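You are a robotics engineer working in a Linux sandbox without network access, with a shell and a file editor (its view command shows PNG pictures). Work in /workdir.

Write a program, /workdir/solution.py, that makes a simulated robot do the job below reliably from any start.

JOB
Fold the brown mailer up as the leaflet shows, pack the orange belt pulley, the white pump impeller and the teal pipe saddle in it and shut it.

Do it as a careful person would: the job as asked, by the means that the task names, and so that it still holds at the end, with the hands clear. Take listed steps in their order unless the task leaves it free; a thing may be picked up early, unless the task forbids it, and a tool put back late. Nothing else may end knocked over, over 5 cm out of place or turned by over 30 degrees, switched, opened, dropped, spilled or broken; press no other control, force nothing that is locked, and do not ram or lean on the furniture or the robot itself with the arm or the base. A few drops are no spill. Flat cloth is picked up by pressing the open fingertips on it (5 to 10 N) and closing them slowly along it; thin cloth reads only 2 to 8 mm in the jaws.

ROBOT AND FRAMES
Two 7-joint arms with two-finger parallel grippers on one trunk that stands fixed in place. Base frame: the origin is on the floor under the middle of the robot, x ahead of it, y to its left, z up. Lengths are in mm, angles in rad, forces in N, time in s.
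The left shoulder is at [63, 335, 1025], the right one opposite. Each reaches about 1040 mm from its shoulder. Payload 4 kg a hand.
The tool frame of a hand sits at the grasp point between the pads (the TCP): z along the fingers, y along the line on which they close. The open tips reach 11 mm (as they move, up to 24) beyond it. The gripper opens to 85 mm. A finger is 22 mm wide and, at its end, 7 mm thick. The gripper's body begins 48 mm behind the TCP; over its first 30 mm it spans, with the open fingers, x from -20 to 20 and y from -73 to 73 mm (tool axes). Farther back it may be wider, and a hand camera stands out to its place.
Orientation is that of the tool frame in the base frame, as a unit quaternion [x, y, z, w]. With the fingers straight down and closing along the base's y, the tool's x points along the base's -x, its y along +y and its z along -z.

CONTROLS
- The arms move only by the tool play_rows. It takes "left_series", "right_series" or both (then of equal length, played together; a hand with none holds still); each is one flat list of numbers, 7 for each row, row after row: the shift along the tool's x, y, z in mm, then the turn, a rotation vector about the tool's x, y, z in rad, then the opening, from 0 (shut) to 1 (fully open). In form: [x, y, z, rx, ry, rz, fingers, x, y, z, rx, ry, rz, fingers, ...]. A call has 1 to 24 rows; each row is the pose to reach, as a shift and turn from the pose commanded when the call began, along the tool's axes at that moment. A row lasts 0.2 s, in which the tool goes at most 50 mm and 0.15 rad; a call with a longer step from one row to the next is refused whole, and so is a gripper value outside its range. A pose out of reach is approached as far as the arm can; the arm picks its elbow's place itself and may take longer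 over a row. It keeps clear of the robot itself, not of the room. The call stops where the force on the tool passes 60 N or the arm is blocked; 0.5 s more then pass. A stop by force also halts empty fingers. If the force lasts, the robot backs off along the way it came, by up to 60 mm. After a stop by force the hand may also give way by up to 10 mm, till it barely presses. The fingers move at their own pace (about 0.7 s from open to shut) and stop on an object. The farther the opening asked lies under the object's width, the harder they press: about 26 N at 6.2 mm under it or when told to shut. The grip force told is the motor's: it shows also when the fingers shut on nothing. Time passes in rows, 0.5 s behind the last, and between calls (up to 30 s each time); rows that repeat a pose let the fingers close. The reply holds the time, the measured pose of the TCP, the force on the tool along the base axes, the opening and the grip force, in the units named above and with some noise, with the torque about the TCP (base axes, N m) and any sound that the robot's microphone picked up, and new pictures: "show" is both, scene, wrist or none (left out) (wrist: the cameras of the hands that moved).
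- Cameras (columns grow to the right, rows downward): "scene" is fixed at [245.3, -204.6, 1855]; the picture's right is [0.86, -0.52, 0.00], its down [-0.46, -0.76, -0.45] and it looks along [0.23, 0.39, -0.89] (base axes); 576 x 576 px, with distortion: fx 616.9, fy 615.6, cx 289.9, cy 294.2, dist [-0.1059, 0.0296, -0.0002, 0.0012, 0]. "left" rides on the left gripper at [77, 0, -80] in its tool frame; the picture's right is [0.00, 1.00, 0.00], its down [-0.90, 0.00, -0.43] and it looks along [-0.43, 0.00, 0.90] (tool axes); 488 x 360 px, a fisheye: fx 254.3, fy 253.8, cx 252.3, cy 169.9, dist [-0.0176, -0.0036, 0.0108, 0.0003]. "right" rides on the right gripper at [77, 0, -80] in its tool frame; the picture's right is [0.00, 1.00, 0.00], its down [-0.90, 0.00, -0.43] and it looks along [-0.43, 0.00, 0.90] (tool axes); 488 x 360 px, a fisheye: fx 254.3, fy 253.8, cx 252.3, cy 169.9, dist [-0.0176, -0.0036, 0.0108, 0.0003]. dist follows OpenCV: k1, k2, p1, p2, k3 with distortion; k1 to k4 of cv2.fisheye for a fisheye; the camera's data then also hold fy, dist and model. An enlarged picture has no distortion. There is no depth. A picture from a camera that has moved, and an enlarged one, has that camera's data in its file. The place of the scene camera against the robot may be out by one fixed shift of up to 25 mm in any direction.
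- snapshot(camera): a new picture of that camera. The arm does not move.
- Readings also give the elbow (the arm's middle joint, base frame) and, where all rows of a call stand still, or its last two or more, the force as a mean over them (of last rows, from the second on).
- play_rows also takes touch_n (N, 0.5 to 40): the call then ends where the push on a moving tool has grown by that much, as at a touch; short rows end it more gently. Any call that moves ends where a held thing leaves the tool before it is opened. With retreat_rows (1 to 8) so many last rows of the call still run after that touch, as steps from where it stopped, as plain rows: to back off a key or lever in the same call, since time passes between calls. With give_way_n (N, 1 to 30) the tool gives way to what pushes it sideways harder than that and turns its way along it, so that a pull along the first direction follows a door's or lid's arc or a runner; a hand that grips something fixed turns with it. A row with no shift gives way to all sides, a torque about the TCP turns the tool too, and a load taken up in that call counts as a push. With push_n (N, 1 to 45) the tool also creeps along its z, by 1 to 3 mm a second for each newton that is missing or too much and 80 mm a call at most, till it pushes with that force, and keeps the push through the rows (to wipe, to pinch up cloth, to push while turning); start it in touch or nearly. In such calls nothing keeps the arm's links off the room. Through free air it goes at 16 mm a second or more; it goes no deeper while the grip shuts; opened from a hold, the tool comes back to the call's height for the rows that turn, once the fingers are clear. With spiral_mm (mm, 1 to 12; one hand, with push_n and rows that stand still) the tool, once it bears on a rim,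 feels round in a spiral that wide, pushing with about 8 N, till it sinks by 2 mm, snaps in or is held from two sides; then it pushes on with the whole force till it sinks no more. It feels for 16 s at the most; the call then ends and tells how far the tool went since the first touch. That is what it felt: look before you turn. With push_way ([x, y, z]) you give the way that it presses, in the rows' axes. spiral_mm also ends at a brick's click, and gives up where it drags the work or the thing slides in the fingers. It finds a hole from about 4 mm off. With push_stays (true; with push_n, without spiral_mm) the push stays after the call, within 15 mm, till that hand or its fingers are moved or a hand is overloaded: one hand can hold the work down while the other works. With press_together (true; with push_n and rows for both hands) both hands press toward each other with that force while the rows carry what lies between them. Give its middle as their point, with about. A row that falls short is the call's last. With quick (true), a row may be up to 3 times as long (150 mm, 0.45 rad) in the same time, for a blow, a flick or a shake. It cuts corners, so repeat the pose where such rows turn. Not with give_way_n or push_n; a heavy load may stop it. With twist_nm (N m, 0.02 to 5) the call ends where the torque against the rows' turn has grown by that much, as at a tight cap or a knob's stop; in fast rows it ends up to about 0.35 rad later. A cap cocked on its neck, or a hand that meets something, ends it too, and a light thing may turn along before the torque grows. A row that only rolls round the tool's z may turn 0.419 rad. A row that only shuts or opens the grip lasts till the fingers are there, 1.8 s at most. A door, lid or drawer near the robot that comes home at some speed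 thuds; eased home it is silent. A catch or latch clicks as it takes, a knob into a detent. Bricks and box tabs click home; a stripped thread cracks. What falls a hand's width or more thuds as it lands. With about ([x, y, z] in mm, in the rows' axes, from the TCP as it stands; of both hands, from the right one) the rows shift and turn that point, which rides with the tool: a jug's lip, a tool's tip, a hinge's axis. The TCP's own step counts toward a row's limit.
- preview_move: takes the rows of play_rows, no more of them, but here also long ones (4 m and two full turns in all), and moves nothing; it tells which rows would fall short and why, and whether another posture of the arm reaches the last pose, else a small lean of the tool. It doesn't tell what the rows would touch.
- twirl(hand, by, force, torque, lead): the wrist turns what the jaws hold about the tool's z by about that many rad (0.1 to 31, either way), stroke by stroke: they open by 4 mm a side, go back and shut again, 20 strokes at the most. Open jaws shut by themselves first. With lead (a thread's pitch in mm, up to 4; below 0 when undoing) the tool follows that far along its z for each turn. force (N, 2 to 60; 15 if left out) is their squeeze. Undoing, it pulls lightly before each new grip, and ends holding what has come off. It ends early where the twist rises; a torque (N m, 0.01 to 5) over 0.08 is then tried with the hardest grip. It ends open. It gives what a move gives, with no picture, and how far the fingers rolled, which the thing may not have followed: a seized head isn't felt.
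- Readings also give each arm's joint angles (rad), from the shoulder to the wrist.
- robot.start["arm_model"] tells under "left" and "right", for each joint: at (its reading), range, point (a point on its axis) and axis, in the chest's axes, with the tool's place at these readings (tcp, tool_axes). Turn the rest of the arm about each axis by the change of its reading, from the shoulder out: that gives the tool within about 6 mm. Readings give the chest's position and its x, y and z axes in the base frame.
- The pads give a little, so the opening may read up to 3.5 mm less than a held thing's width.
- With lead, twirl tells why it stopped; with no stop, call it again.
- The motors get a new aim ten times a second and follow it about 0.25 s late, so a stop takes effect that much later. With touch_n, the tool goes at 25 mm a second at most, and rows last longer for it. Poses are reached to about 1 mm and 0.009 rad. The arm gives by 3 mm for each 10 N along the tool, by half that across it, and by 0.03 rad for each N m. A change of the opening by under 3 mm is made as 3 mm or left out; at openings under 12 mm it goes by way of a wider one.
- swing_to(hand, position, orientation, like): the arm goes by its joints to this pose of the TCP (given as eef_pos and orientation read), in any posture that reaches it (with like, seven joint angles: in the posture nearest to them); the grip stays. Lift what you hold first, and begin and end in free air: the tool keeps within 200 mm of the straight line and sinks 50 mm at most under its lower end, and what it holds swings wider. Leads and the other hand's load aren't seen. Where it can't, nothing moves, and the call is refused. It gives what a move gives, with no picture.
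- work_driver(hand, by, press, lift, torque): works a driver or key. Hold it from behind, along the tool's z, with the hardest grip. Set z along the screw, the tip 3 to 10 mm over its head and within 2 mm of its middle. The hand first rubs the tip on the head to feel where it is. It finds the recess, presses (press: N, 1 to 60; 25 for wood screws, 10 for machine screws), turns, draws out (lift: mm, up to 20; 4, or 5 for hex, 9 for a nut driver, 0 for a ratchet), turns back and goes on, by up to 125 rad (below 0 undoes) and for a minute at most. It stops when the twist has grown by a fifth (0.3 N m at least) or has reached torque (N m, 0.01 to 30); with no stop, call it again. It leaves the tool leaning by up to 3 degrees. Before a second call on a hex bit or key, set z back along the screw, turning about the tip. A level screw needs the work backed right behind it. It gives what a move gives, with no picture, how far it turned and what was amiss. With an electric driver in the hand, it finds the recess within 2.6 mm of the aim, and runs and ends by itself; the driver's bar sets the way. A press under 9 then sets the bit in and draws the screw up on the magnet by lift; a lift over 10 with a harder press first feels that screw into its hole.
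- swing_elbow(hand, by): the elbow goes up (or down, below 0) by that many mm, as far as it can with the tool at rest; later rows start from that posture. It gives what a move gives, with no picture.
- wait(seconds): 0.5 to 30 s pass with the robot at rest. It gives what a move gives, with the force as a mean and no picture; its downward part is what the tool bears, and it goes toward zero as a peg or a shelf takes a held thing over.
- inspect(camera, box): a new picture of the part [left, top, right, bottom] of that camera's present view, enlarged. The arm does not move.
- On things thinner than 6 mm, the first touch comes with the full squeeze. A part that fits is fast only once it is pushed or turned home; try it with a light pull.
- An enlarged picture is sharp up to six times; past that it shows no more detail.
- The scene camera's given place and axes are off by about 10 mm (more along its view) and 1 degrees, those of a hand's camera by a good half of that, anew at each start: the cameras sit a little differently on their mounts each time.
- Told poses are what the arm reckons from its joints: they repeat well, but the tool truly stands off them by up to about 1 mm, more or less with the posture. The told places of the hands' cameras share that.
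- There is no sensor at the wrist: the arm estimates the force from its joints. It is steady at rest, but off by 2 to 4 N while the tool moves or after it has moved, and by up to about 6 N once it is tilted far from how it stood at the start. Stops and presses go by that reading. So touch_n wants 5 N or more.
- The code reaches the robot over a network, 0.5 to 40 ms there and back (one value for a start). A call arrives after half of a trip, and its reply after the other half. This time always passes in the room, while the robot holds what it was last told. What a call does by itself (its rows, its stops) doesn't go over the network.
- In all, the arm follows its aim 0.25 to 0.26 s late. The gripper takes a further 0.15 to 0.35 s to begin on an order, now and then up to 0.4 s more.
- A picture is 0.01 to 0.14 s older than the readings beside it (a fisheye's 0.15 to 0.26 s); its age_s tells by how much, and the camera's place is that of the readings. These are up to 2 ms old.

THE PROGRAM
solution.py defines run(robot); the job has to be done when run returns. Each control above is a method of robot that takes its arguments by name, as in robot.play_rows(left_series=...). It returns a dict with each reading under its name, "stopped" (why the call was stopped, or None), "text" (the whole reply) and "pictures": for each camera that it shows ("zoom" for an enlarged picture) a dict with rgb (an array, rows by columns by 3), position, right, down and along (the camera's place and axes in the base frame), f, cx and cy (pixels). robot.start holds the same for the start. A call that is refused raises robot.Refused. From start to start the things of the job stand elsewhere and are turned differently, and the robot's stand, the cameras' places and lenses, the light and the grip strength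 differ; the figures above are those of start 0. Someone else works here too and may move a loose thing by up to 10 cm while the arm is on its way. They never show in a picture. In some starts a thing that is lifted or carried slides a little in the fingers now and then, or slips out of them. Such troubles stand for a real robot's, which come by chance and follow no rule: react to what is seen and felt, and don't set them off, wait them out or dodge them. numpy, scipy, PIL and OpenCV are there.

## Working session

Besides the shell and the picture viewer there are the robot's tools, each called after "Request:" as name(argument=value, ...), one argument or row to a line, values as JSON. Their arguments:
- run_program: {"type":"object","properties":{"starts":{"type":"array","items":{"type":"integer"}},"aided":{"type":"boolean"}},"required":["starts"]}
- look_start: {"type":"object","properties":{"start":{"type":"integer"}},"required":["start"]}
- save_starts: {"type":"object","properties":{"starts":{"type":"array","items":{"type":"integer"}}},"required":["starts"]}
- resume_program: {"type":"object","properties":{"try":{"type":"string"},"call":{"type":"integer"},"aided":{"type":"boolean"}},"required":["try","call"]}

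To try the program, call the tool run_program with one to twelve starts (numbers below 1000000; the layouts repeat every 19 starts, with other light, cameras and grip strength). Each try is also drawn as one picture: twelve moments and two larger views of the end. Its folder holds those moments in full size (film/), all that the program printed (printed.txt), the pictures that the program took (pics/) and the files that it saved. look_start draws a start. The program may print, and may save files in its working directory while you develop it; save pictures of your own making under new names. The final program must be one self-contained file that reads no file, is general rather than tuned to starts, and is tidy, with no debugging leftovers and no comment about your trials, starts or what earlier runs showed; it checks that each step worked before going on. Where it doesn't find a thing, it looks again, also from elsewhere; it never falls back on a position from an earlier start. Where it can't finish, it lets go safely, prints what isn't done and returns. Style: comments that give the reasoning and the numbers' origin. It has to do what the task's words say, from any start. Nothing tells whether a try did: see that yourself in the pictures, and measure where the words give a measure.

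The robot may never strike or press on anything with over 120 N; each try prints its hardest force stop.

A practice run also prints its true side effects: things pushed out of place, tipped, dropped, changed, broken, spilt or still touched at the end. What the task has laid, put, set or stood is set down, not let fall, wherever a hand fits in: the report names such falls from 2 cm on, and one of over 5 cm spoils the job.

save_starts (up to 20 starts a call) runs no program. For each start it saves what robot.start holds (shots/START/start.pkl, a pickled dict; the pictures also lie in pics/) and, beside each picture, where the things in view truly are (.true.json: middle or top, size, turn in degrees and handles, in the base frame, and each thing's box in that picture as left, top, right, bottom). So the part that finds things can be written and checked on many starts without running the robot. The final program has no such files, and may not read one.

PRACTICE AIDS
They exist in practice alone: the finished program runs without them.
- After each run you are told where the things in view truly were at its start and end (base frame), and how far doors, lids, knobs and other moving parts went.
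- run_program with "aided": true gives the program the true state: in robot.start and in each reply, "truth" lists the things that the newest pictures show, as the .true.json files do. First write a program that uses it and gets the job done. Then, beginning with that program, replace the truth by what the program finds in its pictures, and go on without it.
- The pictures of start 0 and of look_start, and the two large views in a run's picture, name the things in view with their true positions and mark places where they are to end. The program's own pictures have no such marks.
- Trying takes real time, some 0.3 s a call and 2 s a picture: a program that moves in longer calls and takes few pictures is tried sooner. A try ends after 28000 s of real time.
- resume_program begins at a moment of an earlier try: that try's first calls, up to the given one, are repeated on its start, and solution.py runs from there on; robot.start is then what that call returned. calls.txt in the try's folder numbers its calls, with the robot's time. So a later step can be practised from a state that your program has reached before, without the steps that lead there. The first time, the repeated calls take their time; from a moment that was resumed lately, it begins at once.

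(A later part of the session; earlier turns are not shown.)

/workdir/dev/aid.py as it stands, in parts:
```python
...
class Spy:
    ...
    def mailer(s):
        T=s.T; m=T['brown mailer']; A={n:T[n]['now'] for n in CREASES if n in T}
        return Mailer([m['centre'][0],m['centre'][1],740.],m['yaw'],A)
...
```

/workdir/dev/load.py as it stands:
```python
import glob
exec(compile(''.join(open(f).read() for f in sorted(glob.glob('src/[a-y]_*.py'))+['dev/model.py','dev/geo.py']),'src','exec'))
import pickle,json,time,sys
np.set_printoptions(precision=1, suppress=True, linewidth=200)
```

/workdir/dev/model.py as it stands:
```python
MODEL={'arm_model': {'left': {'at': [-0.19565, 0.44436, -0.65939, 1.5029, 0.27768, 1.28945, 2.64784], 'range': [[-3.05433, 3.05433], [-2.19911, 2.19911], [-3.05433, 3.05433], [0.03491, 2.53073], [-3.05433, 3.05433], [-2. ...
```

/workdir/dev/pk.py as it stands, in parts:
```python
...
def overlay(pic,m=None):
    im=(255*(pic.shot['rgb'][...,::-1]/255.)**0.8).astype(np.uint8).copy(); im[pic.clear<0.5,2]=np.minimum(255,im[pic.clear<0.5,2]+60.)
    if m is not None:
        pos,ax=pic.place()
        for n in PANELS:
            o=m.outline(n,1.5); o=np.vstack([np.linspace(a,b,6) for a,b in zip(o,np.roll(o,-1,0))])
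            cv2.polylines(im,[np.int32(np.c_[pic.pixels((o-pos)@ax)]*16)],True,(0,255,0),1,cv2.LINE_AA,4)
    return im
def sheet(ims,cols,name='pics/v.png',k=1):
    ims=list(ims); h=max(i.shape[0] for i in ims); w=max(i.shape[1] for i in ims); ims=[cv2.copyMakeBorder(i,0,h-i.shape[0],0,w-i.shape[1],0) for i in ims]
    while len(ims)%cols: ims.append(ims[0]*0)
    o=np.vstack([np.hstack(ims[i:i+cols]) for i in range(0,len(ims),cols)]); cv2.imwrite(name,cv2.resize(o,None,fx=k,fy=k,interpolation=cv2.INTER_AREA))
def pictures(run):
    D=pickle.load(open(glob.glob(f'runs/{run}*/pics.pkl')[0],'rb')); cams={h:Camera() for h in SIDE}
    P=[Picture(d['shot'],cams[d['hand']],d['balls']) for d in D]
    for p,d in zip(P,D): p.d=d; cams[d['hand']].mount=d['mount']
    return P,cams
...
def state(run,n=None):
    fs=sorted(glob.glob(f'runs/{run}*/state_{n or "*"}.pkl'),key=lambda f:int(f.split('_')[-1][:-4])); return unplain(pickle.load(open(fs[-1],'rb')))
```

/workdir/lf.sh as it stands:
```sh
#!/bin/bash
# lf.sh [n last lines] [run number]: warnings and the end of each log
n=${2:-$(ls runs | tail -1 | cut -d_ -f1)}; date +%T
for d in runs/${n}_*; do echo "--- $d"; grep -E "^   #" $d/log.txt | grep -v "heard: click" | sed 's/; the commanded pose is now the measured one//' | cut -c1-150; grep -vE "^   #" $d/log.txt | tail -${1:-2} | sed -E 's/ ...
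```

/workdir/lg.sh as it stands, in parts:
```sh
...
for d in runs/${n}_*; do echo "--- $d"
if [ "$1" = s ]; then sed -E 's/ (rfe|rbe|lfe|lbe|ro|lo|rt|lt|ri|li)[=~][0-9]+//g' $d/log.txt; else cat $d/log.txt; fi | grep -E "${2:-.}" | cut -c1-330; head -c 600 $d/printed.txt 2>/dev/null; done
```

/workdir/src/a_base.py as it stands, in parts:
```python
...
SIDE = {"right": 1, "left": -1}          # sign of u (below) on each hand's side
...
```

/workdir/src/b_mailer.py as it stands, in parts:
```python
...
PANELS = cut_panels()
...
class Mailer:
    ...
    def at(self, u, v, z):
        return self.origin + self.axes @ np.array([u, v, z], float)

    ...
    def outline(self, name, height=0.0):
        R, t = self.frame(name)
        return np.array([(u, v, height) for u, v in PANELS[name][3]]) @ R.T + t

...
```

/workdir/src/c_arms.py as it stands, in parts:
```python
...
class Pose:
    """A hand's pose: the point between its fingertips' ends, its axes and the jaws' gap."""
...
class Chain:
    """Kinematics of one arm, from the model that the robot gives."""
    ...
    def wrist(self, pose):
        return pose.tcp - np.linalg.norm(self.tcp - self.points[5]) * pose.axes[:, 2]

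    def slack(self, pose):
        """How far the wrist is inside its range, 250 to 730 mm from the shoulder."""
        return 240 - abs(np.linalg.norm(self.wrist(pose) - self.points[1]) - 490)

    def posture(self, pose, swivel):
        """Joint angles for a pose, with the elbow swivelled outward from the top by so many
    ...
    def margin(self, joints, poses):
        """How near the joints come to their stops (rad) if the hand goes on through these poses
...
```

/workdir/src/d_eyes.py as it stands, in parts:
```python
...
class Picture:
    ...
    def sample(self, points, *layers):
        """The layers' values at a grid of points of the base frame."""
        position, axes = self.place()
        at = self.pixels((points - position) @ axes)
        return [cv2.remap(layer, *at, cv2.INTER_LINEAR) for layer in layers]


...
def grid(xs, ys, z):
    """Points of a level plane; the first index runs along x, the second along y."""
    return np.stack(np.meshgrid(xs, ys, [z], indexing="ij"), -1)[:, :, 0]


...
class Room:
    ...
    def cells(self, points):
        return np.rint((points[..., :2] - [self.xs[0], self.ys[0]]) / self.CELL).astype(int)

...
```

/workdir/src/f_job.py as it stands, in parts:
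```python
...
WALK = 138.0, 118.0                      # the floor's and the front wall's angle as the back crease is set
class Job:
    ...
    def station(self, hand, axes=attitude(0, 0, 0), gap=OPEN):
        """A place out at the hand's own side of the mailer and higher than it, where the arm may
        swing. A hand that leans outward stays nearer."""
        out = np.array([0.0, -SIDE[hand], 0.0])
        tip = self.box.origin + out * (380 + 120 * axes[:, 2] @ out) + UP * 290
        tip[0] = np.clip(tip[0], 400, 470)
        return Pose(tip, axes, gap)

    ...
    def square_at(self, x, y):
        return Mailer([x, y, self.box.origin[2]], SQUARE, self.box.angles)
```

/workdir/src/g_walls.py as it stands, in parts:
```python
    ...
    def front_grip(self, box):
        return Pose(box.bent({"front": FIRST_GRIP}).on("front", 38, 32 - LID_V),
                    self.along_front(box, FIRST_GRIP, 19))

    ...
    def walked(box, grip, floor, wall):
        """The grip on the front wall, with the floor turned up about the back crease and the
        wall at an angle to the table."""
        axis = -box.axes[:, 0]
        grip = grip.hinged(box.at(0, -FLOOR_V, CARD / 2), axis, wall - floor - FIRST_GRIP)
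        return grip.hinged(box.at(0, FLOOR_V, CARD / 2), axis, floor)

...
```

Request:
run_program(
  starts=[38,39,40,41,42],
  aided=true,
)

```text
start 38: the program ran to its end; ended at 517 s after 222 calls; force stops 0; side effects: parcel flap is still touched; order pulley is still touched; picture: runs/073_start38/film.png
truly, at the start (base frame, mm): brown mailer middle [462.0, 342.0, 741.0], turned -118.0 degrees; orange belt pulley middle [661.0, -88.0, 752.0], turned 99.0 degrees; brown mailer inside top [466.0, 340.0, 743.0], turned -118.0 degrees; white pump impeller middle [592.0, -99.0, 752.0], turned 99.0 degrees; teal pipe saddle middle [524.0, -110.0, 752.0], turned 99.0 degrees; brown mailer left outer wall middle [519.0, 450.0, 741.0], turned to -0.0 degrees (shut 90.0, open 0.0); brown mailer left front ear middle [437.0, 476.0, 741.0], turned to -0.0 degrees (shut 90.0, open 0.0); brown mailer front wall middle [387.0, 381.0, 741.0], turned to 0.0 degrees (shut 90.0, open 0.0); brown mailer left wall top middle [536.0, 484.0, 741.0], turned to -0.0 degrees (shut 90.0, open 0.0); grey order tray middle [592.0, -99.0, 744.0], turned 99.0 degrees; brown mailer left back ear middle [586.0, 398.0, 741.0], turned to 0.0 degrees (shut 90.0, open 0.0); brown mailer back wall middle [538.0, 302.0, 741.0], turned to -0.0 degrees (shut 90.0, open 0.0); brown mailer left inner wall middle [553.0, 516.0, 741.0], turned to -0.0 degrees (shut 90.0, open 0.0); brown mailer right front ear middle [338.0, 285.0, 741.0], turned to -0.0 degrees (shut 90.0, open 0.0); brown mailer right outer wall middle [406.0, 233.0, 741.0], turned to -0.0 degrees (shut 90.0, open 0.0); brown mailer left lid wing middle [659.0, 354.0, 741.0], turned to 0.0 degrees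 (shut 90.0, open 0.0)
truly, at the end (base frame, mm): brown mailer middle [325.0, 245.0, 741.0], turned -99.0 degrees; orange belt pulley middle [383.0, 190.0, 844.0], turned 158.0 degrees; brown mailer inside top [328.0, 244.0, 743.0], turned -99.0 degrees; white pump impeller middle [592.0, -99.0, 752.0], turned 99.0 degrees; teal pipe saddle middle [524.0, -110.0, 752.0], turned 99.0 degrees; brown mailer lid middle [361.0, 239.0, 858.0], turned to 14.7 degrees (shut 90.0, open 0.0); brown mailer right lid wing middle [344.0, 138.0, 857.0], turned to 0.5 degrees (shut 90.0, open 0.0); brown mailer right wall top middle [311.0, 161.0, 809.0], turned to 92.3 degrees (shut 90.0, open 0.0); brown mailer tuck flap middle [334.0, 243.0, 933.0], turned to 10.0 degrees (shut 90.0, open 0.0); brown mailer back wall middle [375.0, 237.0, 776.0], turned to 91.1 degrees (shut 90.0, open 0.0); brown mailer right inner wall middle [311.0, 165.0, 776.0], turned to 87.1 degrees (shut 90.0, open 0.0); brown mailer right outer wall middle [310.0, 158.0, 776.0], turned to 89.6 degrees (shut 90.0, open 0.0); brown mailer right front ear middle [282.0, 166.0, 774.0], turned to 89.5 degrees (shut 90.0, open 0.0); brown mailer left lid wing middle [377.0, 340.0, 857.0], turned to 0.8 degrees (shut 90.0, open 0.0); brown mailer left wall top middle [338.0, 329.0, 809.0], turned to 94.5 degrees (shut 90.0, open 0.0); brown mailer front wall middle [273.0, 253.0, 775.0], turned to 89.5 degrees (shut 90.0, open 0.0)
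truly, parts that move: brown mailer left outer wall turns from 90 (shut) to 0 (open) degrees: -0 at the start, -0.5 to 90 on the way, 89.6 at the end; brown mailer left front ear turns from 90 (shut) to 0 (open) degrees: -0 at the start, -0 to 158.8 on the way, 89.4 at the end; brown mailer front wall turns from 90 (shut) to 0 (open) degrees: 0 at the start, -16.7 to 91 on the way, 89.5 at the end; brown mailer left wall top turns from 90 (shut) to 0 (open) degrees: -0 at the start, -0 to 98.7 on the way, 94.5 at the end; brown mailer left back ear turns from 90 (shut) to 0 (open) degrees: 0 at the start, -49.3 to 155 on the way, 89.4 at the end; brown mailer back wall turns from 90 (shut) to 0 (open) degrees: -0 at the start, -2 to 153.9 on the way, 91.1 at the end; brown mailer left inner wall turns from 90 (shut) to 0 (open) degrees: -0 at the start, -0 to 102.5 on the way, 84.4 at the end; brown mailer right front ear turns from 90 (shut) to 0 (open) degrees: -0 at the start, -0 to 153.7 on the way, 89.5 at the end

start 39: the program ran to its end; ended at 143 s after 67 calls; force stops 0; side effects: parcel is still touched; picture: runs/073_start39/film.png
truly, at the start (base frame, mm): brown mailer middle [349.0, 47.0, 741.0], turned -96.0 degrees; orange belt pulley middle [374.0, -289.0, 752.0], turned -56.0 degrees; brown mailer inside top [353.0, 47.0, 743.0], turned -96.0 degrees; white pump impeller middle [431.0, -249.0, 752.0], turned -56.0 degrees; teal pipe saddle middle [489.0, -210.0, 752.0], turned -56.0 degrees; brown mailer back wall middle [434.0, 38.0, 741.0], turned to -0.0 degrees (shut 90.0, open 0.0); brown mailer lid middle [517.0, 29.0, 741.0], turned to -0.0 degrees (shut 90.0, open 0.0); brown mailer left back ear middle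 [444.0, 145.0, 741.0], turned to 0.0 degrees (shut 90.0, open 0.0); brown mailer left lid wing middle [528.0, 130.0, 741.0], turned to 0.0 degrees (shut 90.0, open 0.0); brown mailer right back ear middle [420.0, -69.0, 741.0], turned to 0.0 degrees (shut 90.0, open 0.0); brown mailer right lid wing middle [505.0, -73.0, 741.0], turned to 0.0 degrees (shut 90.0, open 0.0); brown mailer tuck flap middle [597.0, 20.0, 741.0], turned to -0.0 degrees (shut 90.0, open 0.0); brown mailer left outer wall middle [362.0, 169.0, 741.0], turned to -0.0 degrees (shut 90.0, open 0.0); brown mailer right outer wall middle [335.0, -75.0, 741.0], turned to -0.0 degrees (shut 90.0, open 0.0); brown mailer left wall top middle [366.0, 206.0, 741.0], turned to -0.0 degrees (shut 90.0, open 0.0); brown mailer front wall middle [264.0, 56.0, 741.0], turned to 0.0 degrees (shut 90.0, open 0.0)
truly, at the end (base frame, mm): brown mailer middle [303.0, 145.0, 741.0], turned -87.0 degrees; orange belt pulley middle [374.0, -289.0, 752.0], turned -56.0 degrees; brown mailer inside top [307.0, 146.0, 743.0], turned -87.0 degrees; white pump impeller middle [431.0, -249.0, 752.0], turned -56.0 degrees; teal pipe saddle middle [489.0, -210.0, 752.0], turned -56.0 degrees; brown mailer front wall middle [218.0, 141.0, 742.0], turned to 0.0 degrees (shut 90.0, open 0.0); brown mailer right front ear middle [225.0, 33.0, 742.0], turned to 0.0 degrees (shut 90.0, open 0.0); brown mailer back wall middle [388.0, 150.0, 741.0], turned to 0.0 degrees (shut 90.0, open 0.0); brown mailer left outer wall middle [296.0, 268.0, 741.0], turned to 0.0 degrees (shut 90.0, open 0.0); brown mailer left back ear middle [381.0, 258.0, 741.0], turned to 0.0 degrees (shut 90.0, open 0.0); brown mailer left front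 ear middle [213.0, 248.0, 742.0], turned to 0.0 degrees (shut 90.0, open 0.0); brown mailer left wall top middle [294.0, 305.0, 742.0], turned to 0.0 degrees (shut 90.0, open 0.0); brown mailer right outer wall middle [310.0, 23.0, 741.0], turned to 0.0 degrees (shut 90.0, open 0.0); brown mailer right wall top middle [312.0, -14.0, 742.0], turned to -0.0 degrees (shut 90.0, open 0.0); brown mailer right back ear middle [393.0, 43.0, 742.0], turned to 0.0 degrees (shut 90.0, open 0.0); brown mailer lid middle [472.0, 155.0, 742.0], turned to 0.0 degrees (shut 90.0, open 0.0)
truly, parts that move: brown mailer back wall turns from 90 (shut) to 0 (open) degrees: -0 at the start, -0 to -0 on the way, 0 at the end; brown mailer lid turns from 90 (shut) to 0 (open) degrees: -0 at the start, -0 to -0 on the way, 0 at the end; brown mailer left back ear turns from 90 (shut) to 0 (open) degrees: 0 at the start, 0 to 0 on the way, 0 at the end; brown mailer left lid wing turns from 90 (shut) to 0 (open) degrees: 0 at the start, 0 to 0 on the way, 0 at the end; brown mailer right back ear turns from 90 (shut) to 0 (open) degrees: 0 at the start, 0 to 0 on the way, 0 at the end; brown mailer right lid wing turns from 90 (shut) to 0 (open) degrees: 0 at the start, 0 to 0 on the way, -0 at the end; brown mailer tuck flap turns from 90 (shut) to 0 (open) degrees: -0 at the start, -0 to -0 on the way, -0 at the end; brown mailer left outer wall turns from 90 (shut) to 0 (open) degrees: -0 at the start, -0 to -0 on the way, 0 at the end

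start 40: the program ran to its end; ended at 161 s after 82 calls; force stops 0; side effects: none; picture: runs/073_start40/film.png
truly, at the start (base frame, mm): brown mailer middle [477.0, 189.0, 741.0], turned -72.0 degrees; orange belt pulley middle [555.0, -273.0, 752.0], turned -44.0 degrees; brown mailer inside top [481.0, 190.0, 743.0], turned -72.0 degrees; white pump impeller middle [604.0, -223.0, 752.0], turned -44.0 degrees; teal pipe saddle middle [652.0, -173.0, 752.0], turned -44.0 degrees; brown mailer back wall middle [558.0, 216.0, 741.0], turned to -0.0 degrees (shut 90.0, open 0.0); brown mailer left back ear middle [523.0, 318.0, 741.0], turned to 0.0 degrees (shut 90.0, open 0.0); brown mailer left outer wall middle [439.0, 305.0, 741.0], turned to -0.0 degrees (shut 90.0, open 0.0); brown mailer front wall middle [396.0, 162.0, 741.0], turned to 0.0 degrees (shut 90.0, open 0.0); brown mailer right back ear middle [591.0, 113.0, 741.0], turned to 0.0 degrees (shut 90.0, open 0.0); brown mailer lid middle [638.0, 242.0, 741.0], turned to -0.0 degrees (shut 90.0, open 0.0); brown mailer left wall top middle [427.0, 341.0, 741.0], turned to -0.0 degrees (shut 90.0, open 0.0); brown mailer left front ear middle [363.0, 265.0, 741.0], turned to -0.0 degrees (shut 90.0, open 0.0); brown mailer right outer wall middle [516.0, 73.0, 741.0], turned to -0.0 degrees (shut 90.0, open 0.0); brown mailer left lid wing middle [605.0, 339.0, 741.0], turned to 0.0 degrees (shut 90.0, open 0.0); brown mailer right front ear middle [431.0, 60.0, 741.0], turned to -0.0 degrees (shut 90.0, open 0.0)
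truly, at the end (base frame, mm): brown mailer middle [474.0, 161.0, 742.0], turned -86.0 degrees; orange belt pulley middle [555.0, -273.0, 752.0], turned -44.0 degrees; brown mailer inside top [478.0, 161.0, 743.0], turned -86.0 degrees; white pump impeller middle [604.0, -223.0, 752.0], turned -44.0 degrees; teal pipe saddle middle [652.0, -173.0, 752.0], turned -44.0 degrees; brown mailer right front ear middle [397.0, 48.0, 742.0], turned to 0.0 degrees (shut 90.0, open 0.0); brown mailer left back ear middle [550.0, 274.0, 742.0], turned to 0.0 degrees (shut 90.0, open 0.0); brown mailer left wall top middle [463.0, 320.0, 742.0], turned to 0.0 degrees (shut 90.0, open 0.0); brown mailer left outer wall middle [465.0, 283.0, 742.0], turned to 0.0 degrees (shut 90.0, open 0.0); brown mailer left inner wall middle [460.0, 357.0, 742.0], turned to 0.0 degrees (shut 90.0, open 0.0); brown mailer right wall top middle [484.0, 1.0, 742.0], turned to 0.0 degrees (shut 90.0, open 0.0); brown mailer right outer wall middle [482.0, 38.0, 742.0], turned to 0.0 degrees (shut 90.0, open 0.0); brown mailer left lid wing middle [635.0, 274.0, 742.0], turned to 0.0 degrees (shut 90.0, open 0.0); brown mailer right inner wall middle [487.0, -35.0, 742.0], turned to -0.0 degrees (shut 90.0, open 0.0); brown mailer front wall middle [389.0, 155.0, 742.0], turned to -0.0 degrees (shut 90.0, open 0.0); brown mailer back wall middle [559.0, 166.0, 741.0], turned to 0.0 degrees (shut 90.0, open 0.0)
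truly, parts that move: brown mailer back wall turns from 90 (shut) to 0 (open) degrees: -0 at the start, -0 to -0 on the way, 0 at the end; brown mailer left back ear turns from 90 (shut) to 0 (open) degrees: 0 at the start, 0 to 0 on the way, 0 at the end; brown mailer left outer wall turns from 90 (shut) to 0 (open) degrees: -0 at the start, -0 to -0 on the way, 0 at the end; brown mailer front wall turns from 90 (shut) to 0 (open) degrees: 0 at the start, 0 to 0 on the way, -0 at the end; brown mailer right back ear turns from 90 (shut) to 0 (open) degrees: 0 at the start, 0 to 0 on the way, 0 at the end; brown mailer lid turns from 90 (shut) to 0 (open) degrees: -0 at the start, -0 to -0 on the way, -0 at the end; brown mailer left wall top turns from 90 (shut) to 0 (open) degrees: -0 at the start, -0 to -0 on the way, 0 at the end; brown mailer left front ear turns from 90 (shut) to 0 (open) degrees: -0 at the start, -0 to -0 on the way, 0 at the end

start 41: the program ran to its end; ended at 181 s after 77 calls; force stops 0; side effects: parcel front is still touched; parcel flap is still touched; picture: runs/073_start41/film.png
truly, at the start (base frame, mm): brown mailer middle [453.0, 190.0, 741.0], turned -115.0 degrees; orange belt pulley middle [531.0, -239.0, 752.0], turned 4.0 degrees; brown mailer inside top [457.0, 188.0, 743.0], turned -115.0 degrees; white pump impeller middle [526.0, -169.0, 752.0], turned 4.0 degrees; teal pipe saddle middle [522.0, -100.0, 752.0], turned 4.0 degrees; brown mailer left outer wall middle [505.0, 301.0, 741.0], turned to -0.0 degrees (shut 90.0, open 0.0); brown mailer left back ear middle [575.0, 252.0, 741.0], turned to 0.0 degrees (shut 90.0, open 0.0); brown mailer back wall middle [531.0, 154.0,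 741.0], turned to -0.0 degrees (shut 90.0, open 0.0); brown mailer left wall top middle [521.0, 335.0, 741.0], turned to -0.0 degrees (shut 90.0, open 0.0); brown mailer left front ear middle [423.0, 323.0, 741.0], turned to -0.0 degrees (shut 90.0, open 0.0); brown mailer front wall middle [376.0, 226.0, 741.0], turned to 0.0 degrees (shut 90.0, open 0.0); brown mailer left inner wall middle [537.0, 368.0, 741.0], turned to -0.0 degrees (shut 90.0, open 0.0); brown mailer left lid wing middle [649.0, 211.0, 741.0], turned to 0.0 degrees (shut 90.0, open 0.0); brown mailer lid middle [606.0, 118.0, 741.0], turned to -0.0 degrees (shut 90.0, open 0.0); grey order tray middle [526.0, -169.0, 744.0], turned 4.0 degrees; brown mailer right back ear middle [483.0, 57.0, 741.0], turned to 0.0 degrees (shut 90.0, open 0.0)
truly, at the end (base frame, mm): brown mailer middle [380.0, 193.0, 791.0], turned -92.0 degrees; orange belt pulley middle [531.0, -239.0, 752.0], turned 4.0 degrees; brown mailer inside top [380.0, 193.0, 787.0], turned -92.0 degrees; white pump impeller middle [526.0, -169.0, 752.0], turned 4.0 degrees; teal pipe saddle middle [522.0, -100.0, 752.0], turned 4.0 degrees; brown mailer front wall middle [404.0, 192.0, 873.0], turned to 3.0 degrees (shut 90.0, open 0.0); brown mailer tuck flap middle [564.0, 187.0, 741.0], turned to -0.0 degrees (shut 90.0, open 0.0); brown mailer right front ear middle [401.0, 84.0, 872.0], turned to 0.0 degrees (shut 90.0, open 0.0); brown mailer left lid wing middle [486.0, 292.0, 742.0], turned to 0.4 degrees (shut 90.0, open 0.0); brown mailer lid middle [484.0, 190.0, 741.0], turned to 0.3 degrees (shut 90.0, open 0.0); brown mailer right outer wall middle [376.0, 70.0, 791.0], turned to 0.3 degrees (shut 90.0, open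 0.0); brown mailer left front ear middle [407.0, 300.0, 872.0], turned to 0.0 degrees (shut 90.0, open 0.0); brown mailer right wall top middle [376.0, 33.0, 791.0], turned to -0.1 degrees (shut 90.0, open 0.0); brown mailer back wall middle [400.0, 192.0, 742.0], turned to 105.3 degrees (shut 90.0, open 0.0); brown mailer left back ear middle [402.0, 300.0, 742.0], turned to 0.2 degrees (shut 90.0, open 0.0); brown mailer right lid wing middle [480.0, 88.0, 742.0], turned to 0.3 degrees (shut 90.0, open 0.0)
truly, parts that move: brown mailer left outer wall turns from 90 (shut) to 0 (open) degrees: -0 at the start, -0 to -0 on the way, 0 at the end; brown mailer left back ear turns from 90 (shut) to 0 (open) degrees: 0 at the start, 0 to 0.2 on the way, 0.2 at the end; brown mailer back wall turns from 90 (shut) to 0 (open) degrees: -0 at the start, -3.5 to 105.3 on the way, 105.3 at the end; brown mailer left wall top turns from 90 (shut) to 0 (open) degrees: -0 at the start, -0 to -0 on the way, 0 at the end; brown mailer left front ear turns from 90 (shut) to 0 (open) degrees: -0 at the start, -0 to -0 on the way, 0 at the end; brown mailer front wall turns from 90 (shut) to 0 (open) degrees: 0 at the start, 0 to 67.3 on the way, 3 at the end; brown mailer left inner wall turns from 90 (shut) to 0 (open) degrees: -0 at the start, -0 to -0 on the way, 0 at the end; brown mailer left lid wing turns from 90 (shut) to 0 (open) degrees: 0 at the start, 0 to 0.4 on the way, 0.4 at the end

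start 42: the program ran to its end; ended at 829 s after 378 calls; force stops 0; side effects: none; picture: runs/073_start42/film.png
truly, at the start (base frame, mm): brown mailer middle [456.0, 70.0, 741.0], turned -50.0 degrees; orange belt pulley middle [583.0, -349.0, 752.0], turned -7.0 degrees; brown mailer inside top [459.0, 73.0, 743.0], turned -50.0 degrees; white pump impeller middle [592.0, -279.0, 752.0], turned -7.0 degrees; teal pipe saddle middle [601.0, -210.0, 752.0], turned -7.0 degrees; brown mailer front wall middle [391.0, 16.0, 741.0], turned to 0.0 degrees (shut 90.0, open 0.0); brown mailer back wall middle [521.0, 126.0, 741.0], turned to -0.0 degrees (shut 90.0, open 0.0); brown mailer right outer wall middle [535.0, -23.0, 741.0], turned to -0.0 degrees (shut 90.0, open 0.0); brown mailer right front ear middle [461.0, -66.0, 741.0], turned to -0.0 degrees (shut 90.0, open 0.0); brown mailer right back ear middle [589.0, 42.0, 741.0], turned to 0.0 degrees (shut 90.0, open 0.0); brown mailer left outer wall middle [377.0, 164.0, 741.0], turned to -0.0 degrees (shut 90.0, open 0.0); brown mailer right wall top middle [559.0, -52.0, 741.0], turned to -0.0 degrees (shut 90.0, open 0.0); brown mailer left front ear middle [322.0, 99.0, 741.0], turned to -0.0 degrees (shut 90.0, open 0.0); brown mailer left back ear middle [451.0, 207.0, 741.0], turned to 0.0 degrees (shut 90.0, open 0.0); brown mailer left wall top middle [353.0, 193.0, 741.0], turned to -0.0 degrees (shut 90.0, open 0.0); brown mailer right inner wall middle [582.0, -80.0, 741.0], turned to -0.0 degrees (shut 90.0, open 0.0)
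truly, at the end (base frame, mm): brown mailer middle [484.0, 122.0, 741.0], turned -91.0 degrees; orange belt pulley middle [499.0, 83.0, 751.0], turned 24.0 degrees; brown mailer inside top [488.0, 122.0, 743.0], turned -91.0 degrees; teal pipe saddle middle [461.0, 124.0, 751.0], turned 89.0 degrees; brown mailer left wall top middle [485.0, 208.0, 809.0], turned to 92.9 degrees (shut 90.0, open 0.0); brown mailer left lid wing middle [487.0, 200.0, 783.0], turned to 89.1 degrees (shut 90.0, open 0.0); brown mailer left outer wall middle [485.0, 211.0, 776.0], turned to 89.6 degrees (shut 90.0, open 0.0); brown mailer left inner wall middle [485.0, 204.0, 776.0], turned to 86.5 degrees (shut 90.0, open 0.0); brown mailer lid middle [484.0, 122.0, 808.0], turned to 91.2 degrees (shut 90.0, open 0.0); brown mailer right wall top middle [483.0, 37.0, 809.0], turned to 91.3 degrees (shut 90.0, open 0.0); brown mailer tuck flap middle [435.0, 123.0, 775.0], turned to 88.4 degrees (shut 90.0, open 0.0); brown mailer front wall middle [432.0, 123.0, 775.0], turned to 89.4 degrees (shut 90.0, open 0.0); brown mailer right lid wing middle [485.0, 45.0, 783.0], turned to 89.8 degrees (shut 90.0, open 0.0); brown mailer back wall middle [535.0, 122.0, 776.0], turned to 90.9 degrees (shut 90.0, open 0.0); brown mailer right inner wall middle [483.0, 41.0, 776.0], turned to 88.1 degrees (shut 90.0, open 0.0); brown mailer right outer wall middle [483.0, 34.0, 776.0], turned to 89.6 degrees (shut 90.0, open 0.0)
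truly, parts that move: brown mailer front wall turns from 90 (shut) to 0 (open) degrees: 0 at the start, -17.4 to 91 on the way, 89.4 at the end; brown mailer back wall turns from 90 (shut) to 0 (open) degrees: -0 at the start, -0.6 to 154 on the way, 90.9 at the end; brown mailer right outer wall turns from 90 (shut) to 0 (open) degrees: -0 at the start, -0.7 to 90.3 on the way, 89.6 at the end; brown mailer right front ear turns from 90 (shut) to 0 (open) degrees: -0 at the start, -1.5 to 155.4 on the way, 89.4 at the end; brown mailer right back ear turns from 90 (shut) to 0 (open) degrees: 0 at the start, -49.4 to 156 on the way, 89.4 at the end; brown mailer left outer wall turns from 90 (shut) to 0 (open) degrees: -0 at the start, -0.2 to 90.3 on the way, 89.6 at the end; brown mailer right wall top turns from 90 (shut) to 0 (open) degrees: -0 at the start, -0.1 to 98 on the way, 91.3 at the end; brown mailer left front ear turns from 90 (shut) to 0 (open) degrees: -0 at the start, -0 to 155.5 on the way, 89.4 at the end
```

```bash
cd /workdir && ./lf.sh 3
```

```text
06:06:50
--- runs/073_start38
#222 down err [40.4, 64.1, -0.2] 5.8 {'lid': -24, 'tuck': -10} | front~90 back=91 lid=15 tuck=10 rfe=90 rbe=90 ro=90 rt=92 ri=87 lfe~89 lbe~89 lo~90 lt=94 li~84 | [325, 245, 741] -99 0 | R[46,65,103] f[1,0,5] g46 L[-369,66,289] f[1,0,1] g0 | hh214 q0.38r6 el1203 sw0,-25
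#222 FAILED | front~90 back=91 lid=15 tuck=10 rfe=90 rbe=90 ro=90 rt=92 ri=87 lfe~89 lbe~89 lo~90 lt=94 li~84 | [325, 245, 741] -99 0 | R[46,65,103] f[1,0,5] g46 L[-369,66,289] f[1,0,1] g0 | hh1000000000 q9.00 el1000000000 sw0,-25
Trouble("the orange belt pulley did not come down on the mailer's floor") drive:1607 pack:1342 put:1333
--- runs/073_start39
   #67 right hand out of reach, approached as far as the arm can: row 5 (row 5: the arm would meet the robot's body; short by 5.0 mm and 0.0 rad)
#60 == bring_to_edge 17s err [0.2, 0.7, 0.1] 0.2 {} |  | [303, 145, 742] -87 0 | R[127,126,171] f[0,-2,-1] g0 L[-144,139,170] f[-1,1,-2] g0 | hh116 q0.46l4 el1254 sw37,28
#67 FAILED |  | [303, 145, 741] -87 0 | R[42,-103,8] f[1,-1,3] g50 L[-30,11,4] f[-2,-2,16] g0 | hh86 q0.21r4 el1305 sw28,22
Trouble("right hand out of reach, approached as far as the arm can: row 5 (row 5: the arm would meet the robot's body; short by 5.0 mm and 0.0 rad)") drive:1607 raise_front_wall:940 move:395 go:390
--- runs/073_start40
#41 == survey 48s err [-0.2, 1.1, -0.0] 0.7 {} |  | [477, 189, 741] -72 0 | R[366,-126,296] f[0,0,-1] g85 L[0,1,146] f[0,2,-4] g0 | hh224 q0.51r6 el1299 sw23,24
#82 FAILED |  | [474, 161, 742] -86 0 | R[146,-96,0] f[-4,1,2] g0 L[-146,72,0] f[1,0,0] g0 | hh219 q0.57l6 el1278 sw22,26
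Trouble("the blank was not brought to the table's edge") drive:1607 bring_to_edge:907
--- runs/073_start41
   #61 margin 0.06 ['drive', 'raise_front_wall', 'ready']
   #77 right hand out of reach, approached as far as the arm can: row 15 (row 15: joint 7 at its end (1 is at the shoulder); short by 9.0 mm and 0.017
#72 == raise_front_wall 18s err [1.4, 1.0, -0.3] 0.4 {} | front=63 | [418, 196, 742] -91 0 | R[36,-71,38] f[-2,2,4] g3 L[-150,56,169] f[-1,0,1] g0 | hh63 q0.38r4 el1332 sw-16,33
#77 FAILED | front=3 back=105 | [380, 193, 791] -92 106 | R[35,27,140] f[4,-4,2] g3 L[-45,175,4] f[-2,-1,16] g0 | hh121 q-0.01r7 el995 sw128,35
Trouble('right hand out of reach, approached as far as the arm can: row 15 (row 15: joint 7 at its end (1 is at the shoulder); short by 9.0 mm and 0.017 rad)') drive:1607 fold_back_wall:995 move:395 go:390
--- runs/073_start42
#373 62 | front=90 back~90 lid=54 tuck=118 rfe~89 rbe~89 rw=90 ro~90 rt=92 ri~87 lfe=90 lbe=90 lw=89 lo=90 lt=93 li=86 | [484, 122, 741] -91 0 | R[10,-17,93] f[1,-1,7] g46 L[-92,-2,68] f[-1,-3,29] g0 | hh53 q0.52r7 el1319 sw-22,16
#376 pressed | front=89 back~90 lid=91 tuck=88 rfe~89 rbe~89 rw=90 ro~90 rt=91 ri~87 lfe=90 lbe=90 lw=89 lo=90 lt=93 li=86 | [484, 122, 741] -91 0 | R[10,-32,69] f[0,-2,3] g56 L[-92,-1,68] f[-1,-2,28] g0 | hh30 q0.63l4 el1294 sw-12,16
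#378 == shut_lid 27s err [-1.9, 0.2, -0.4] -1.4 {} | front=89 back~90 lid=91 tuck=88 rfe~89 rbe~89 rw=90 ro~90 rt=91 ri~87 lfe=89 lbe=90 lw=89 lo=90 lt=93 li=86 | [484, 122, 741] -91 0 | R[9,-33,212] f[1,-1,1] g56 L[-121,-5,169] f[0,0,-1] g0 | hh30 q0.63l4 el1302 sw-13,14
```

```bash
cd /workdir; f(){ sed -E 's/ d\[[-0-9,]*\]//g; s/ (rfe|rbe|lfe|lbe|ro|lo|rt|lt|ri|li)[=~][0-9]+//g; s/err \[([^]]*)\] ([-0-9.]*) \{[^}]*\}/e[\1 \2]/' | cut -c1-230; }; grep -E "==" runs/073_start38/log.txt | f; for k in 39 40 41; do echo; grep -E "==" runs/073_start$k/log.txt | f; done; cat runs/073_start40/calls.txt | sed -n 41,64p | cut -c1-150
```

```text
#41 == survey 49s e[-0.1, 0.6, -0.2 0.8] |  | [462, 342, 741] -118 0 | R[329,177,285] f[-2,1,1] g85 L[0,1,150] f[1,1,2] g0 | hh176 q0.42l7 el1291 sw26,26
#60 == bring_to_edge 18s e[-0.3, 1.4, -0.2 0.4] |  | [403, 194, 742] -93 0 | R[142,141,170] f[-1,1,1] g0 L[-128,126,170] f[0,0,0] g0 | hh116 q0.39l6 el1188 sw33,3
#72 == raise_front_wall 13s e[1.3, 0.8, -0.2 -0.2] | front=63 | [409, 192, 742] -91 0 | R[34,-69,37] f[-1,2,6] g3 L[-151,59,169] f[1,-2,1] g0 | hh63 q0.41r4 el1299 sw31,11
#82 == fold_back_wall 27s e[-0.8, 5.0, -0.2 1.0] | front=91 back=64 | [310, 190, 741] -91 1 | R[34,-51,40] f[0,1,3] g3 L[-252,243,129] f[1,0,1] g0 | hh229 q0.66r4 el1173 sw41,12
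#83 == make_room_for_sides 3s e[-1.1, 6.0, -0.2 1.0] | front=91 back=64 | [444, 219, 742] -91 0 | R[34,-51,40] f[1,1,4] g3 L[-221,109,129] f[1,0,1] g0 | hh231 q0.72l6 el1221 sw51,12
#96 == overbend_back_wall 32s e[-0.9, 1.8, -0.2 0.4] | front=90 back=77 lid~-12 tuck~-2 rbe=-23 lbe=-23 | [445, 219, 741] -91 0 | R[33,-51,41] f[2,3,5] g3 L[-178,109,27] f[1,-1,2] g0 | hh245 q0.30l6 el1080 sw49,44
#112 == fold_ears left 40s e[-0.3, 2.2, -0.2 0.5] | front=90 back=76 lid~-12 tuck~-2 rbe=-23 | [445, 219, 742] -91 0 | R[33,-51,40] f[0,1,8] g3 L[-155,31,31] f[3,-1,2] g0 | hh97 q0.79l4 el1145 sw49,48
#121 == hand_over left 21s e[-0.3, -0.8, -0.2 0.5] | front=89 back=80 lid=-12 tuck~-2 rbe~-23 | [448, 219, 742] -91 0 | R[380,6,290] f[-2,1,1] g30 L[-48,-52,42] f[1,-1,2] g3 | hh27 q0.37l6 el1227 sw46,23
#137 == fold_ears right 36s e[-0.2, 1.8, -0.2 0.4] | front=89 back~74 lid~-12 tuck~-2 | [448, 219, 742] -91 0 | R[154,35,31] f[1,2,1] g0 L[-48,-52,42] f[2,-1,3] g3 | hh115 q0.36l4 el1122 sw55,23
#142 == nudge_back_wall right 9s e[-0.2, 1.8, -0.2 0.4] | front=89 back=87 lid~-12 tuck~-2 | [448, 219, 742] -91 0 | R[154,88,46] f[1,2,1] g0 L[-48,-52,42] f[1,0,2] g3 | hh145 q0.37l4 el1135 sw46,23
#166 == fold_side right 58s e[-0.3, -0.7, -0.2 0.7] | front=90 back=88 lid=-12 tuck~-2 | [448, 219, 742] -91 0 | R[83,-4,131] f[-1,0,1] g0 L[-48,-52,42] f[2,-1,1] g3 | hh80 q0.37l4 el1329 sw17,23
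#169 == hold_side right 4s e[0.7, -1.7, -0.2 -0.3] | front=90 back=88 lid~-12 tuck~-2 | [449, 220, 742] -90 0 | R[85,-16,46] f[2,0,2] g10 L[-49,-52,42] f[-1,-2,1] g3 | hh76 q0.37l4 el1314 sw5,23
#172 == let_go left 4s e[1.7, -0.7, -0.2 -0.3] | front=90 back=89 lid=-12 tuck~-2 | [448, 221, 742] -90 0 | R[86,-16,46] f[-2,0,1] g10 L[-378,-1,291] f[2,0,1] g30 | hh79 q0.37l4 el1315 sw5,16
#197 == fold_side left 36s e[0.2, -0.2, -0.2 -0.1] | front=89 back~89 lid=-12 tuck~-2 | [448, 220, 742] -90 0 | R[85,-16,46] f[-2,1,4] g10 L[-84,-5,129] f[1,0,1] g0 | hh79 q0.18l7 el1315 sw5,-10
#203 == make_room_for_packing 6s e[0.0, 1.0, -0.2 0.0] | front~89 back~89 lid=-12 | [479, 120, 742] -90 0 | R[379,-10,290] f[-1,0,0] g30 L[-479,-31,289] f[1,0,1] g0 | hh83 q-0.02l7 el1315 sw5,-25

#41 == survey 49s e[0.5, -0.1, 0.1 -0.1] |  | [349, 47, 741] -96 0 | R[374,91,285] f[1,-1,1] g85 L[0,0,150] f[-1,0,-1] g0 | hh142 q0.55l4 el1330 sw24,24
#60 == bring_to_edge 17s e[0.2, 0.7, 0.1 0.2] |  | [303, 145, 742] -87 0 | R[127,126,171] f[0,-2,-1] g0 L[-144,139,170] f[-1,1,-2] g0 | hh116 q0.46l4 el1254 sw37,28

#41 == survey 48s e[-0.2, 1.1, -0.0 0.7] |  | [477, 189, 741] -72 0 | R[366,-126,296] f[0,0,-1] g85 L[0,1,146] f[0,2,-4] g0 | hh224 q0.51r6 el1299 sw23,24

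#41 == survey 44s e[1.7, 0.2, -0.3 0.4] |  | [453, 190, 741] -115 0 | R[345,164,303] f[0,-1,0] g85 L[1,0,150] f[0,1,-1] g0 | hh192 q0.42l7 el1310 sw23,26
#60 == bring_to_edge 17s e[1.5, 0.8, -0.3 0.1] |  | [412, 198, 742] -92 0 | R[129,126,169] f[0,0,0] g0 L[-141,116,169] f[0,2,0] g0 | hh116 q0.57l6 el1198 sw39,21
#72 == raise_front_wall 18s e[1.4, 1.0, -0.3 0.4] | front=63 | [418, 196, 742] -91 0 | R[36,-71,38] f[-2,2,4] g3 L[-150,56,169] f[-1,0,1] g0 | hh63 q0.38r4 el1332 sw-16,33
41 97.4 s play_rows
42 101.3 s play_rows
43 103.0 s swing_to
44 105.0 s play_rows
45 108.3 s play_rows
46 110.7 s swing_to
47 111.4 s play_rows
48 113.2 s play_rows
49 114.2 s wait
50 114.2 s snapshot
51 115.3 s wait
52 115.3 s snapshot
53 118.1 s play_rows
54 121.8 s play_rows
55 123.3 s play_rows
56 124.3 s wait
57 124.3 s snapshot
58 125.4 s wait
59 125.4 s snapshot
60 128.0 s play_rows
61 131.7 s play_rows
62 133.0 s play_rows
63 134.0 s wait
64 134.0 s snapshot
```

```bash
cd /workdir && cat > dev/t18.py <<'E'
exec(open('dev/pk.py').read())
ims=[]
for r in sys.argv[1:]:
    S=state(r,41); room=S['room']; im=cv2.cvtColor(np.uint8(np.clip(room.distance*4,0,255)),cv2.COLOR_GRAY2BGR)
    for m,c in ((S['box'],(0,160,0)),(state(r)['box'],(0,0,255))):
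        for n in PANELS: cv2.polylines(im,[np.int32(room.cells(m.outline(n))[:,::-1])],True,c,1)
    im[int((S['edge']-100)/4)]=(255,0,0); ims.append(im[::-1,::-1].copy()); print(r,S['edge'])
sheet(ims,3,k=1.15)
E
python3 dev/t18.py 073_start38 073_start39 073_start40 073_start41 073_start42
```

```text
073_start38 315.559472511893
073_start39 213.8363211870265
073_start40 365.97913725602393
073_start41 314.44606707610023
073_start42 208.11454848538517
```

View /workdir/pics/v.png

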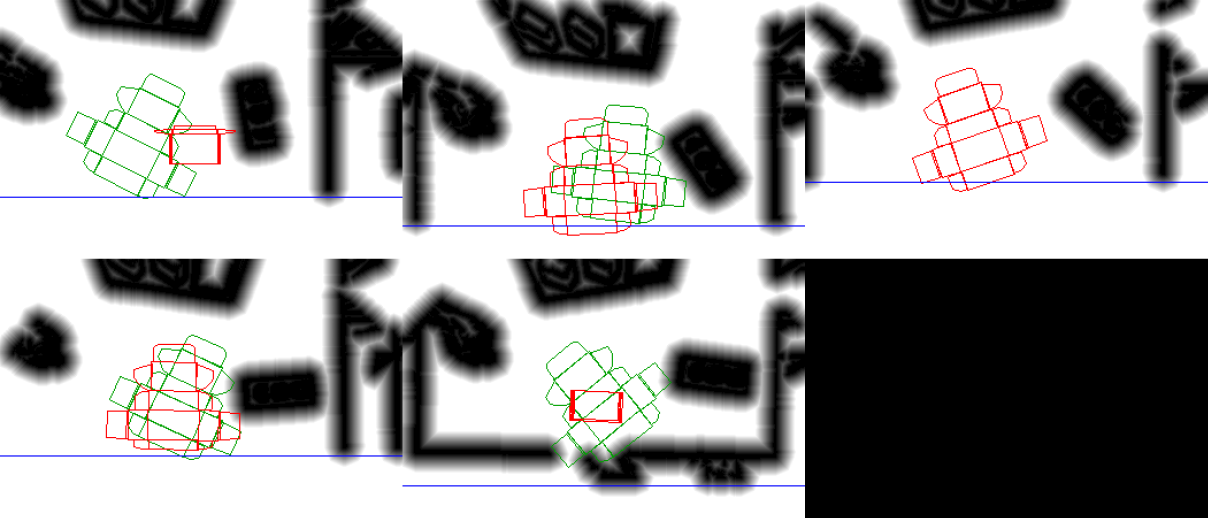

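```bash
cd /workdir && f(){ sed -E 's/ d\[[-0-9,]*\]//g; s/ (rfe|rbe|lfe|lbe|ro|lo|rt|lt|ri|li)[=~][0-9]+//g; s/err \[([^]]*)\] ([-0-9.]*) \{[^}]*\}/e[\1 \2]/' | cut -c1-200; }; tail -6 runs/073_start38/log.txt | head -3 | f; sed -n 203,222p runs/073_start38/calls.txt | tr '\n' ';'; echo; head -5 runs/073_start42/log.txt | f; python3 - <<'E'
exec(open('dev/pk.py').read())
P,c=pictures('073_start42'); Q,c=pictures('073_start38')
for p in Q[-4:]: print(p.d['n'],p.d['truth']['brown mailer']['centre'],'brown mailer' in p.d['seen'],p.d['truth']['orange belt pulley']['centre'])
sheet([overlay(p) for p in P[:2]+[P[2],P[5]]+Q[-3:]],4,k=0.62)
E
```

```text
#203 == make_room_for_packing 6s e[0.0, 1.0, -0.2 0.0] | front~89 back~89 lid=-12 | [479, 120, 742] -90 0 | R[379,-10,290] f[-1,0,0] g30 L[-479,-31,289] f[1,0,1] g0 | hh83 q-0.02l7 el1315 sw5,-25
#213 near [ 2.3  0.9 -0.2] 81 | front=89 back=89 lid=-12 | [479, 120, 742] -90 0 | R[241,202,100] f[0,1,2] g85 L[-480,-31,289] f[1,0,1] g0 | hh593 q0.16r7 el1251 sw-2,-25
#216 gripped | front=89 back=89 lid=-12 | [479, 120, 742] -90 0 | R[207,184,11] f[0,0,0] g46 L[-480,-31,289] f[1,0,1] g0 | hh593 q0.57l6 el1223 sw-2,-25
203 485.2 s play_rows;204 485.9 s play_rows;205 491.1 s swing_to;206 492.2 s play_rows;207 493.2 s wait;208 493.2 s snapshot;209 497.9 s swing_to;210 498.6 s play_rows;211 500.1 s play_rows;212 501.1 s wait;213 501.2 s snapshot;214 502.7 s play_rows;215 504.4 s play_rows;216 505.9 s play_rows;217 507.1 s play_rows;218 510.4 s play_rows;219 511.4 s wait;220 511.4 s snapshot;221 515.3 s play_rows;222 516.5 s play_rows;
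#41 == survey 48s e[-1.7, 0.2, -0.4 -0.6] |  | [456, 70, 741] -50 0 | R[292,-246,288] f[0,0,1] g85 L[-1,0,147] f[0,1,0] g0 | hh142 q0.53r7 el1302 sw24,27
#72 == bring_to_edge 33s e[-1.1, -0.4, -0.4 -0.0] |  | [309, 165, 741] -89 0 | R[142,117,170] f[1,-1,1] g0 L[-128,120,169] f[0,0,-1] g0 | hh132 q0.27l4 el1285 sw21,31
#84 == raise_front_wall 14s e[0.0, -2.5, -0.4 -1.0] | front=66 | [312, 162, 742] -88 2 | R[32,-70,36] f[0,1,4] g3 L[-153,59,169] f[2,-2,-2] g0 | hh62 q0.23l4 el1263 sw44,52
#89 walk | front=-17 back=135 | [436, 161, 778] -89 135 | R[32,55,111] f[-3,2,10] g3 L[-35,153,4] f[-3,0,13] g0 | hh64 q0.40r4 el1107 sw80,53
#91 back | front=34 back=84 | [393, 161, 793] -89 84 | R[32,13,140] f[-1,2,6] g3 L[-34,196,4] f[-3,0,14] g0 | hh64 q0.45r6 el1107 sw78,53
178 [448.0, 220.0, 742.0] True [661.0, -88.0, 752.0]
208 [479.0, 120.0, 742.0] True [661.0, -88.0, 752.0]
213 [479.0, 120.0, 742.0] True [661.0, -88.0, 752.0]
220 [385.0, 192.0, 742.0] True [484.0, 120.0, 893.0]
```

View /workdir/pics/v.png

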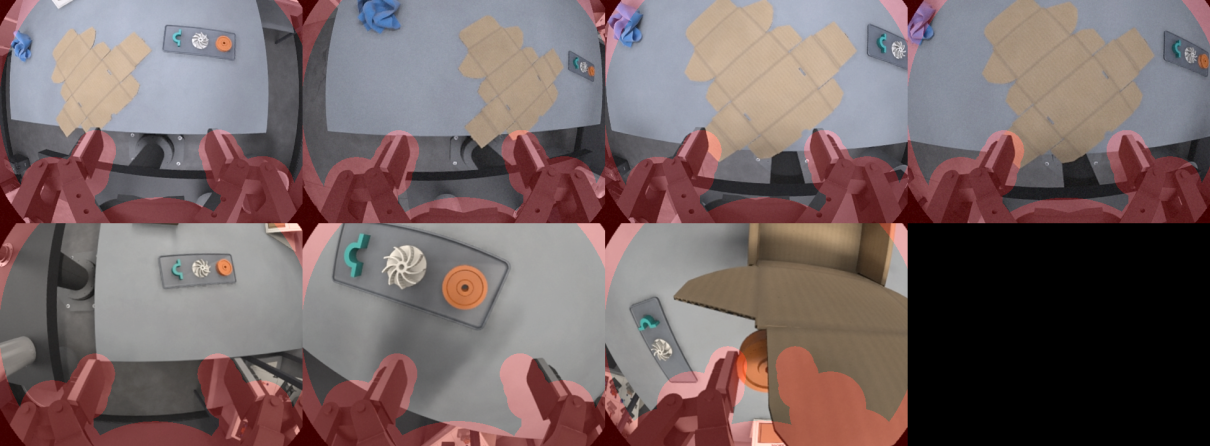

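```bash
cd /workdir && cat > dev/t19.py <<'E'
exec(open('dev/pk.py').read())
np.set_printoptions(precision=2)
class H: chains={h:Chain(MODEL,h) for h in SIDE}
def job(run,n):
    j=Job.__new__(Job); j.__dict__.update(state(run,n)); j.hands=H; return j
if __name__=='__main__':
  for run in ('073_start41','073_start38','073_start39'):
    j=job(run,60); box=j.box; grip=j.front_grip(box); c=H.chains['right']
    print(run,c.wrist(Pose(box.at(38,-107,-10),grip.axes,50)))
    for goal in (box,j.square_at(360,box.origin[1]),j.square_at(320,box.origin[1])):
        g2=j.front_grip(goal)
        poses=[j.station('right',grip.axes,50),grip,g2,j.walked(goal,g2,70,90),j.walked(goal,g2,*WALK),j.walked(goal,g2,86,118),j.walked(goal,g2,0,90)]
        print(goal.origin,'%.0f'%j.slack('right',*poses),np.array([c.margin(c.posture(poses[0],s),poses) for s in (-35,-20,-5,10,25,45,65,85)]))
  P,c=pictures('073_start42'); S=state('073_start42',41); mailer=S['box']; y=120
  for p in P[:8]:
    xs=np.arange(mailer.origin[0]+60,100,-1.0)
    bright,warm,clear=p.sample(grid(xs,np.arange(y-200,y+200,5.0),740),p.bright,p.warm,p.clear)
    print([ (int(x),int(bright[i,70]),round(float(warm[i,70]),2),int(clear[i,70])) for i,x in enumerate(xs) if 280<x<320 and i%6==0])
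E
python3 dev/t19.py
```

```text
073_start41 [ 168.99   58.88 1012.79]
[412.7  196.44 739.66] -19 [-0.03 -0.03 -0.49 -0.31 -0.31 -0.28 -0.19 -0.08]
[360.   196.44 739.66] 16 [ 0.21  0.34 -0.49  0.11  0.42  0.41  0.37  0.33]
[320.   196.44 739.66] 49 [ 0.27 -0.32 -0.49  0.18  0.57  0.55  0.5   0.42]
073_start38 [ 158.96   59.71 1012.89]
[404.38 194.2  739.76] -7 [ 0.17 -0.36 -0.47 -0.12 -0.47  0.24  0.23  0.22]
[360.   194.2  739.76] 17 [ 0.21  0.34 -0.47 -0.11 -0.39  0.41  0.38  0.33]
[320.   194.2  739.76] 50 [ 0.27 -0.31 -0.47 -0.05 -0.5   0.56  0.5   0.43]
073_start39 [  73.29  -13.97 1013.19]
[303.74 144.81 740.06] 75 [ 0.17  0.29 -1.46 -0.3  -0.07 -0.23  0.59  0.52]
[360.   144.81 740.06] 42 [ 0.14  0.24 -1.46 -0.3  -0.07 -0.24  0.49  0.43]
[320.   144.81 740.06] 77 [ 0.18  0.31 -1.46 -0.24 -0.07 -0.17  0.61  0.53]
[(317, 99, 0.08, 1), (311, 87, 0.12, 1), (305, 89, 0.13, 1), (299, 90, 0.13, 1), (293, 89, 0.11, 1), (287, 94, 0.11, 1), (281, 98, 0.12, 1)]
[(317, 114, 0.02, 1), (311, 36, 0.02, 1), (305, 24, 0.03, 1), (299, 22, 0.14, 1), (293, 22, 0.1, 1), (287, 24, 0.1, 1), (281, 48, 0.1, 1)]
[(317, 35, 0.17, 0), (311, 36, 0.18, 0), (305, 39, 0.18, 0), (299, 37, 0.17, 0), (293, 38, 0.17, 0), (287, 39, 0.16, 0), (281, 38, 0.24, 0)]
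[(317, 130, 0.01, 1), (311, 91, 0.08, 1), (305, 94, 0.11, 1), (299, 92, 0.12, 1), (293, 94, 0.11, 1), (287, 95, 0.11, 1), (281, 97, 0.11, 1)]
[(317, 115, 0.06, 1), (311, 103, 0.12, 1), (305, 102, 0.12, 1), (299, 102, 0.11, 1), (293, 104, 0.09, 1), (287, 108, 0.11, 1), (281, 102, 0.1, 1)]
[(317, 55, 0.04, 0), (311, 37, 0.05, 0), (305, 25, 0.11, 0), (299, 26, 0.12, 0), (293, 26, 0.09, 0), (287, 26, 0.16, 0), (281, 26, 0.09, 0)]
[(317, 116, 0.03, 1), (311, 94, 0.11, 1), (305, 93, 0.08, 1), (299, 93, 0.13, 1), (293, 89, 0.1, 1), (287, 89, 0.14, 1), (281, 90, 0.11, 1)]
[(317, 39, 0.11, 0), (311, 39, 0.07, 0), (305, 30, 0.09, 0), (299, 35, 0.09, 0), (293, 45, 0.07, 0), (287, 46, 0.11, 0), (281, 47, 0.07, 0)]
```

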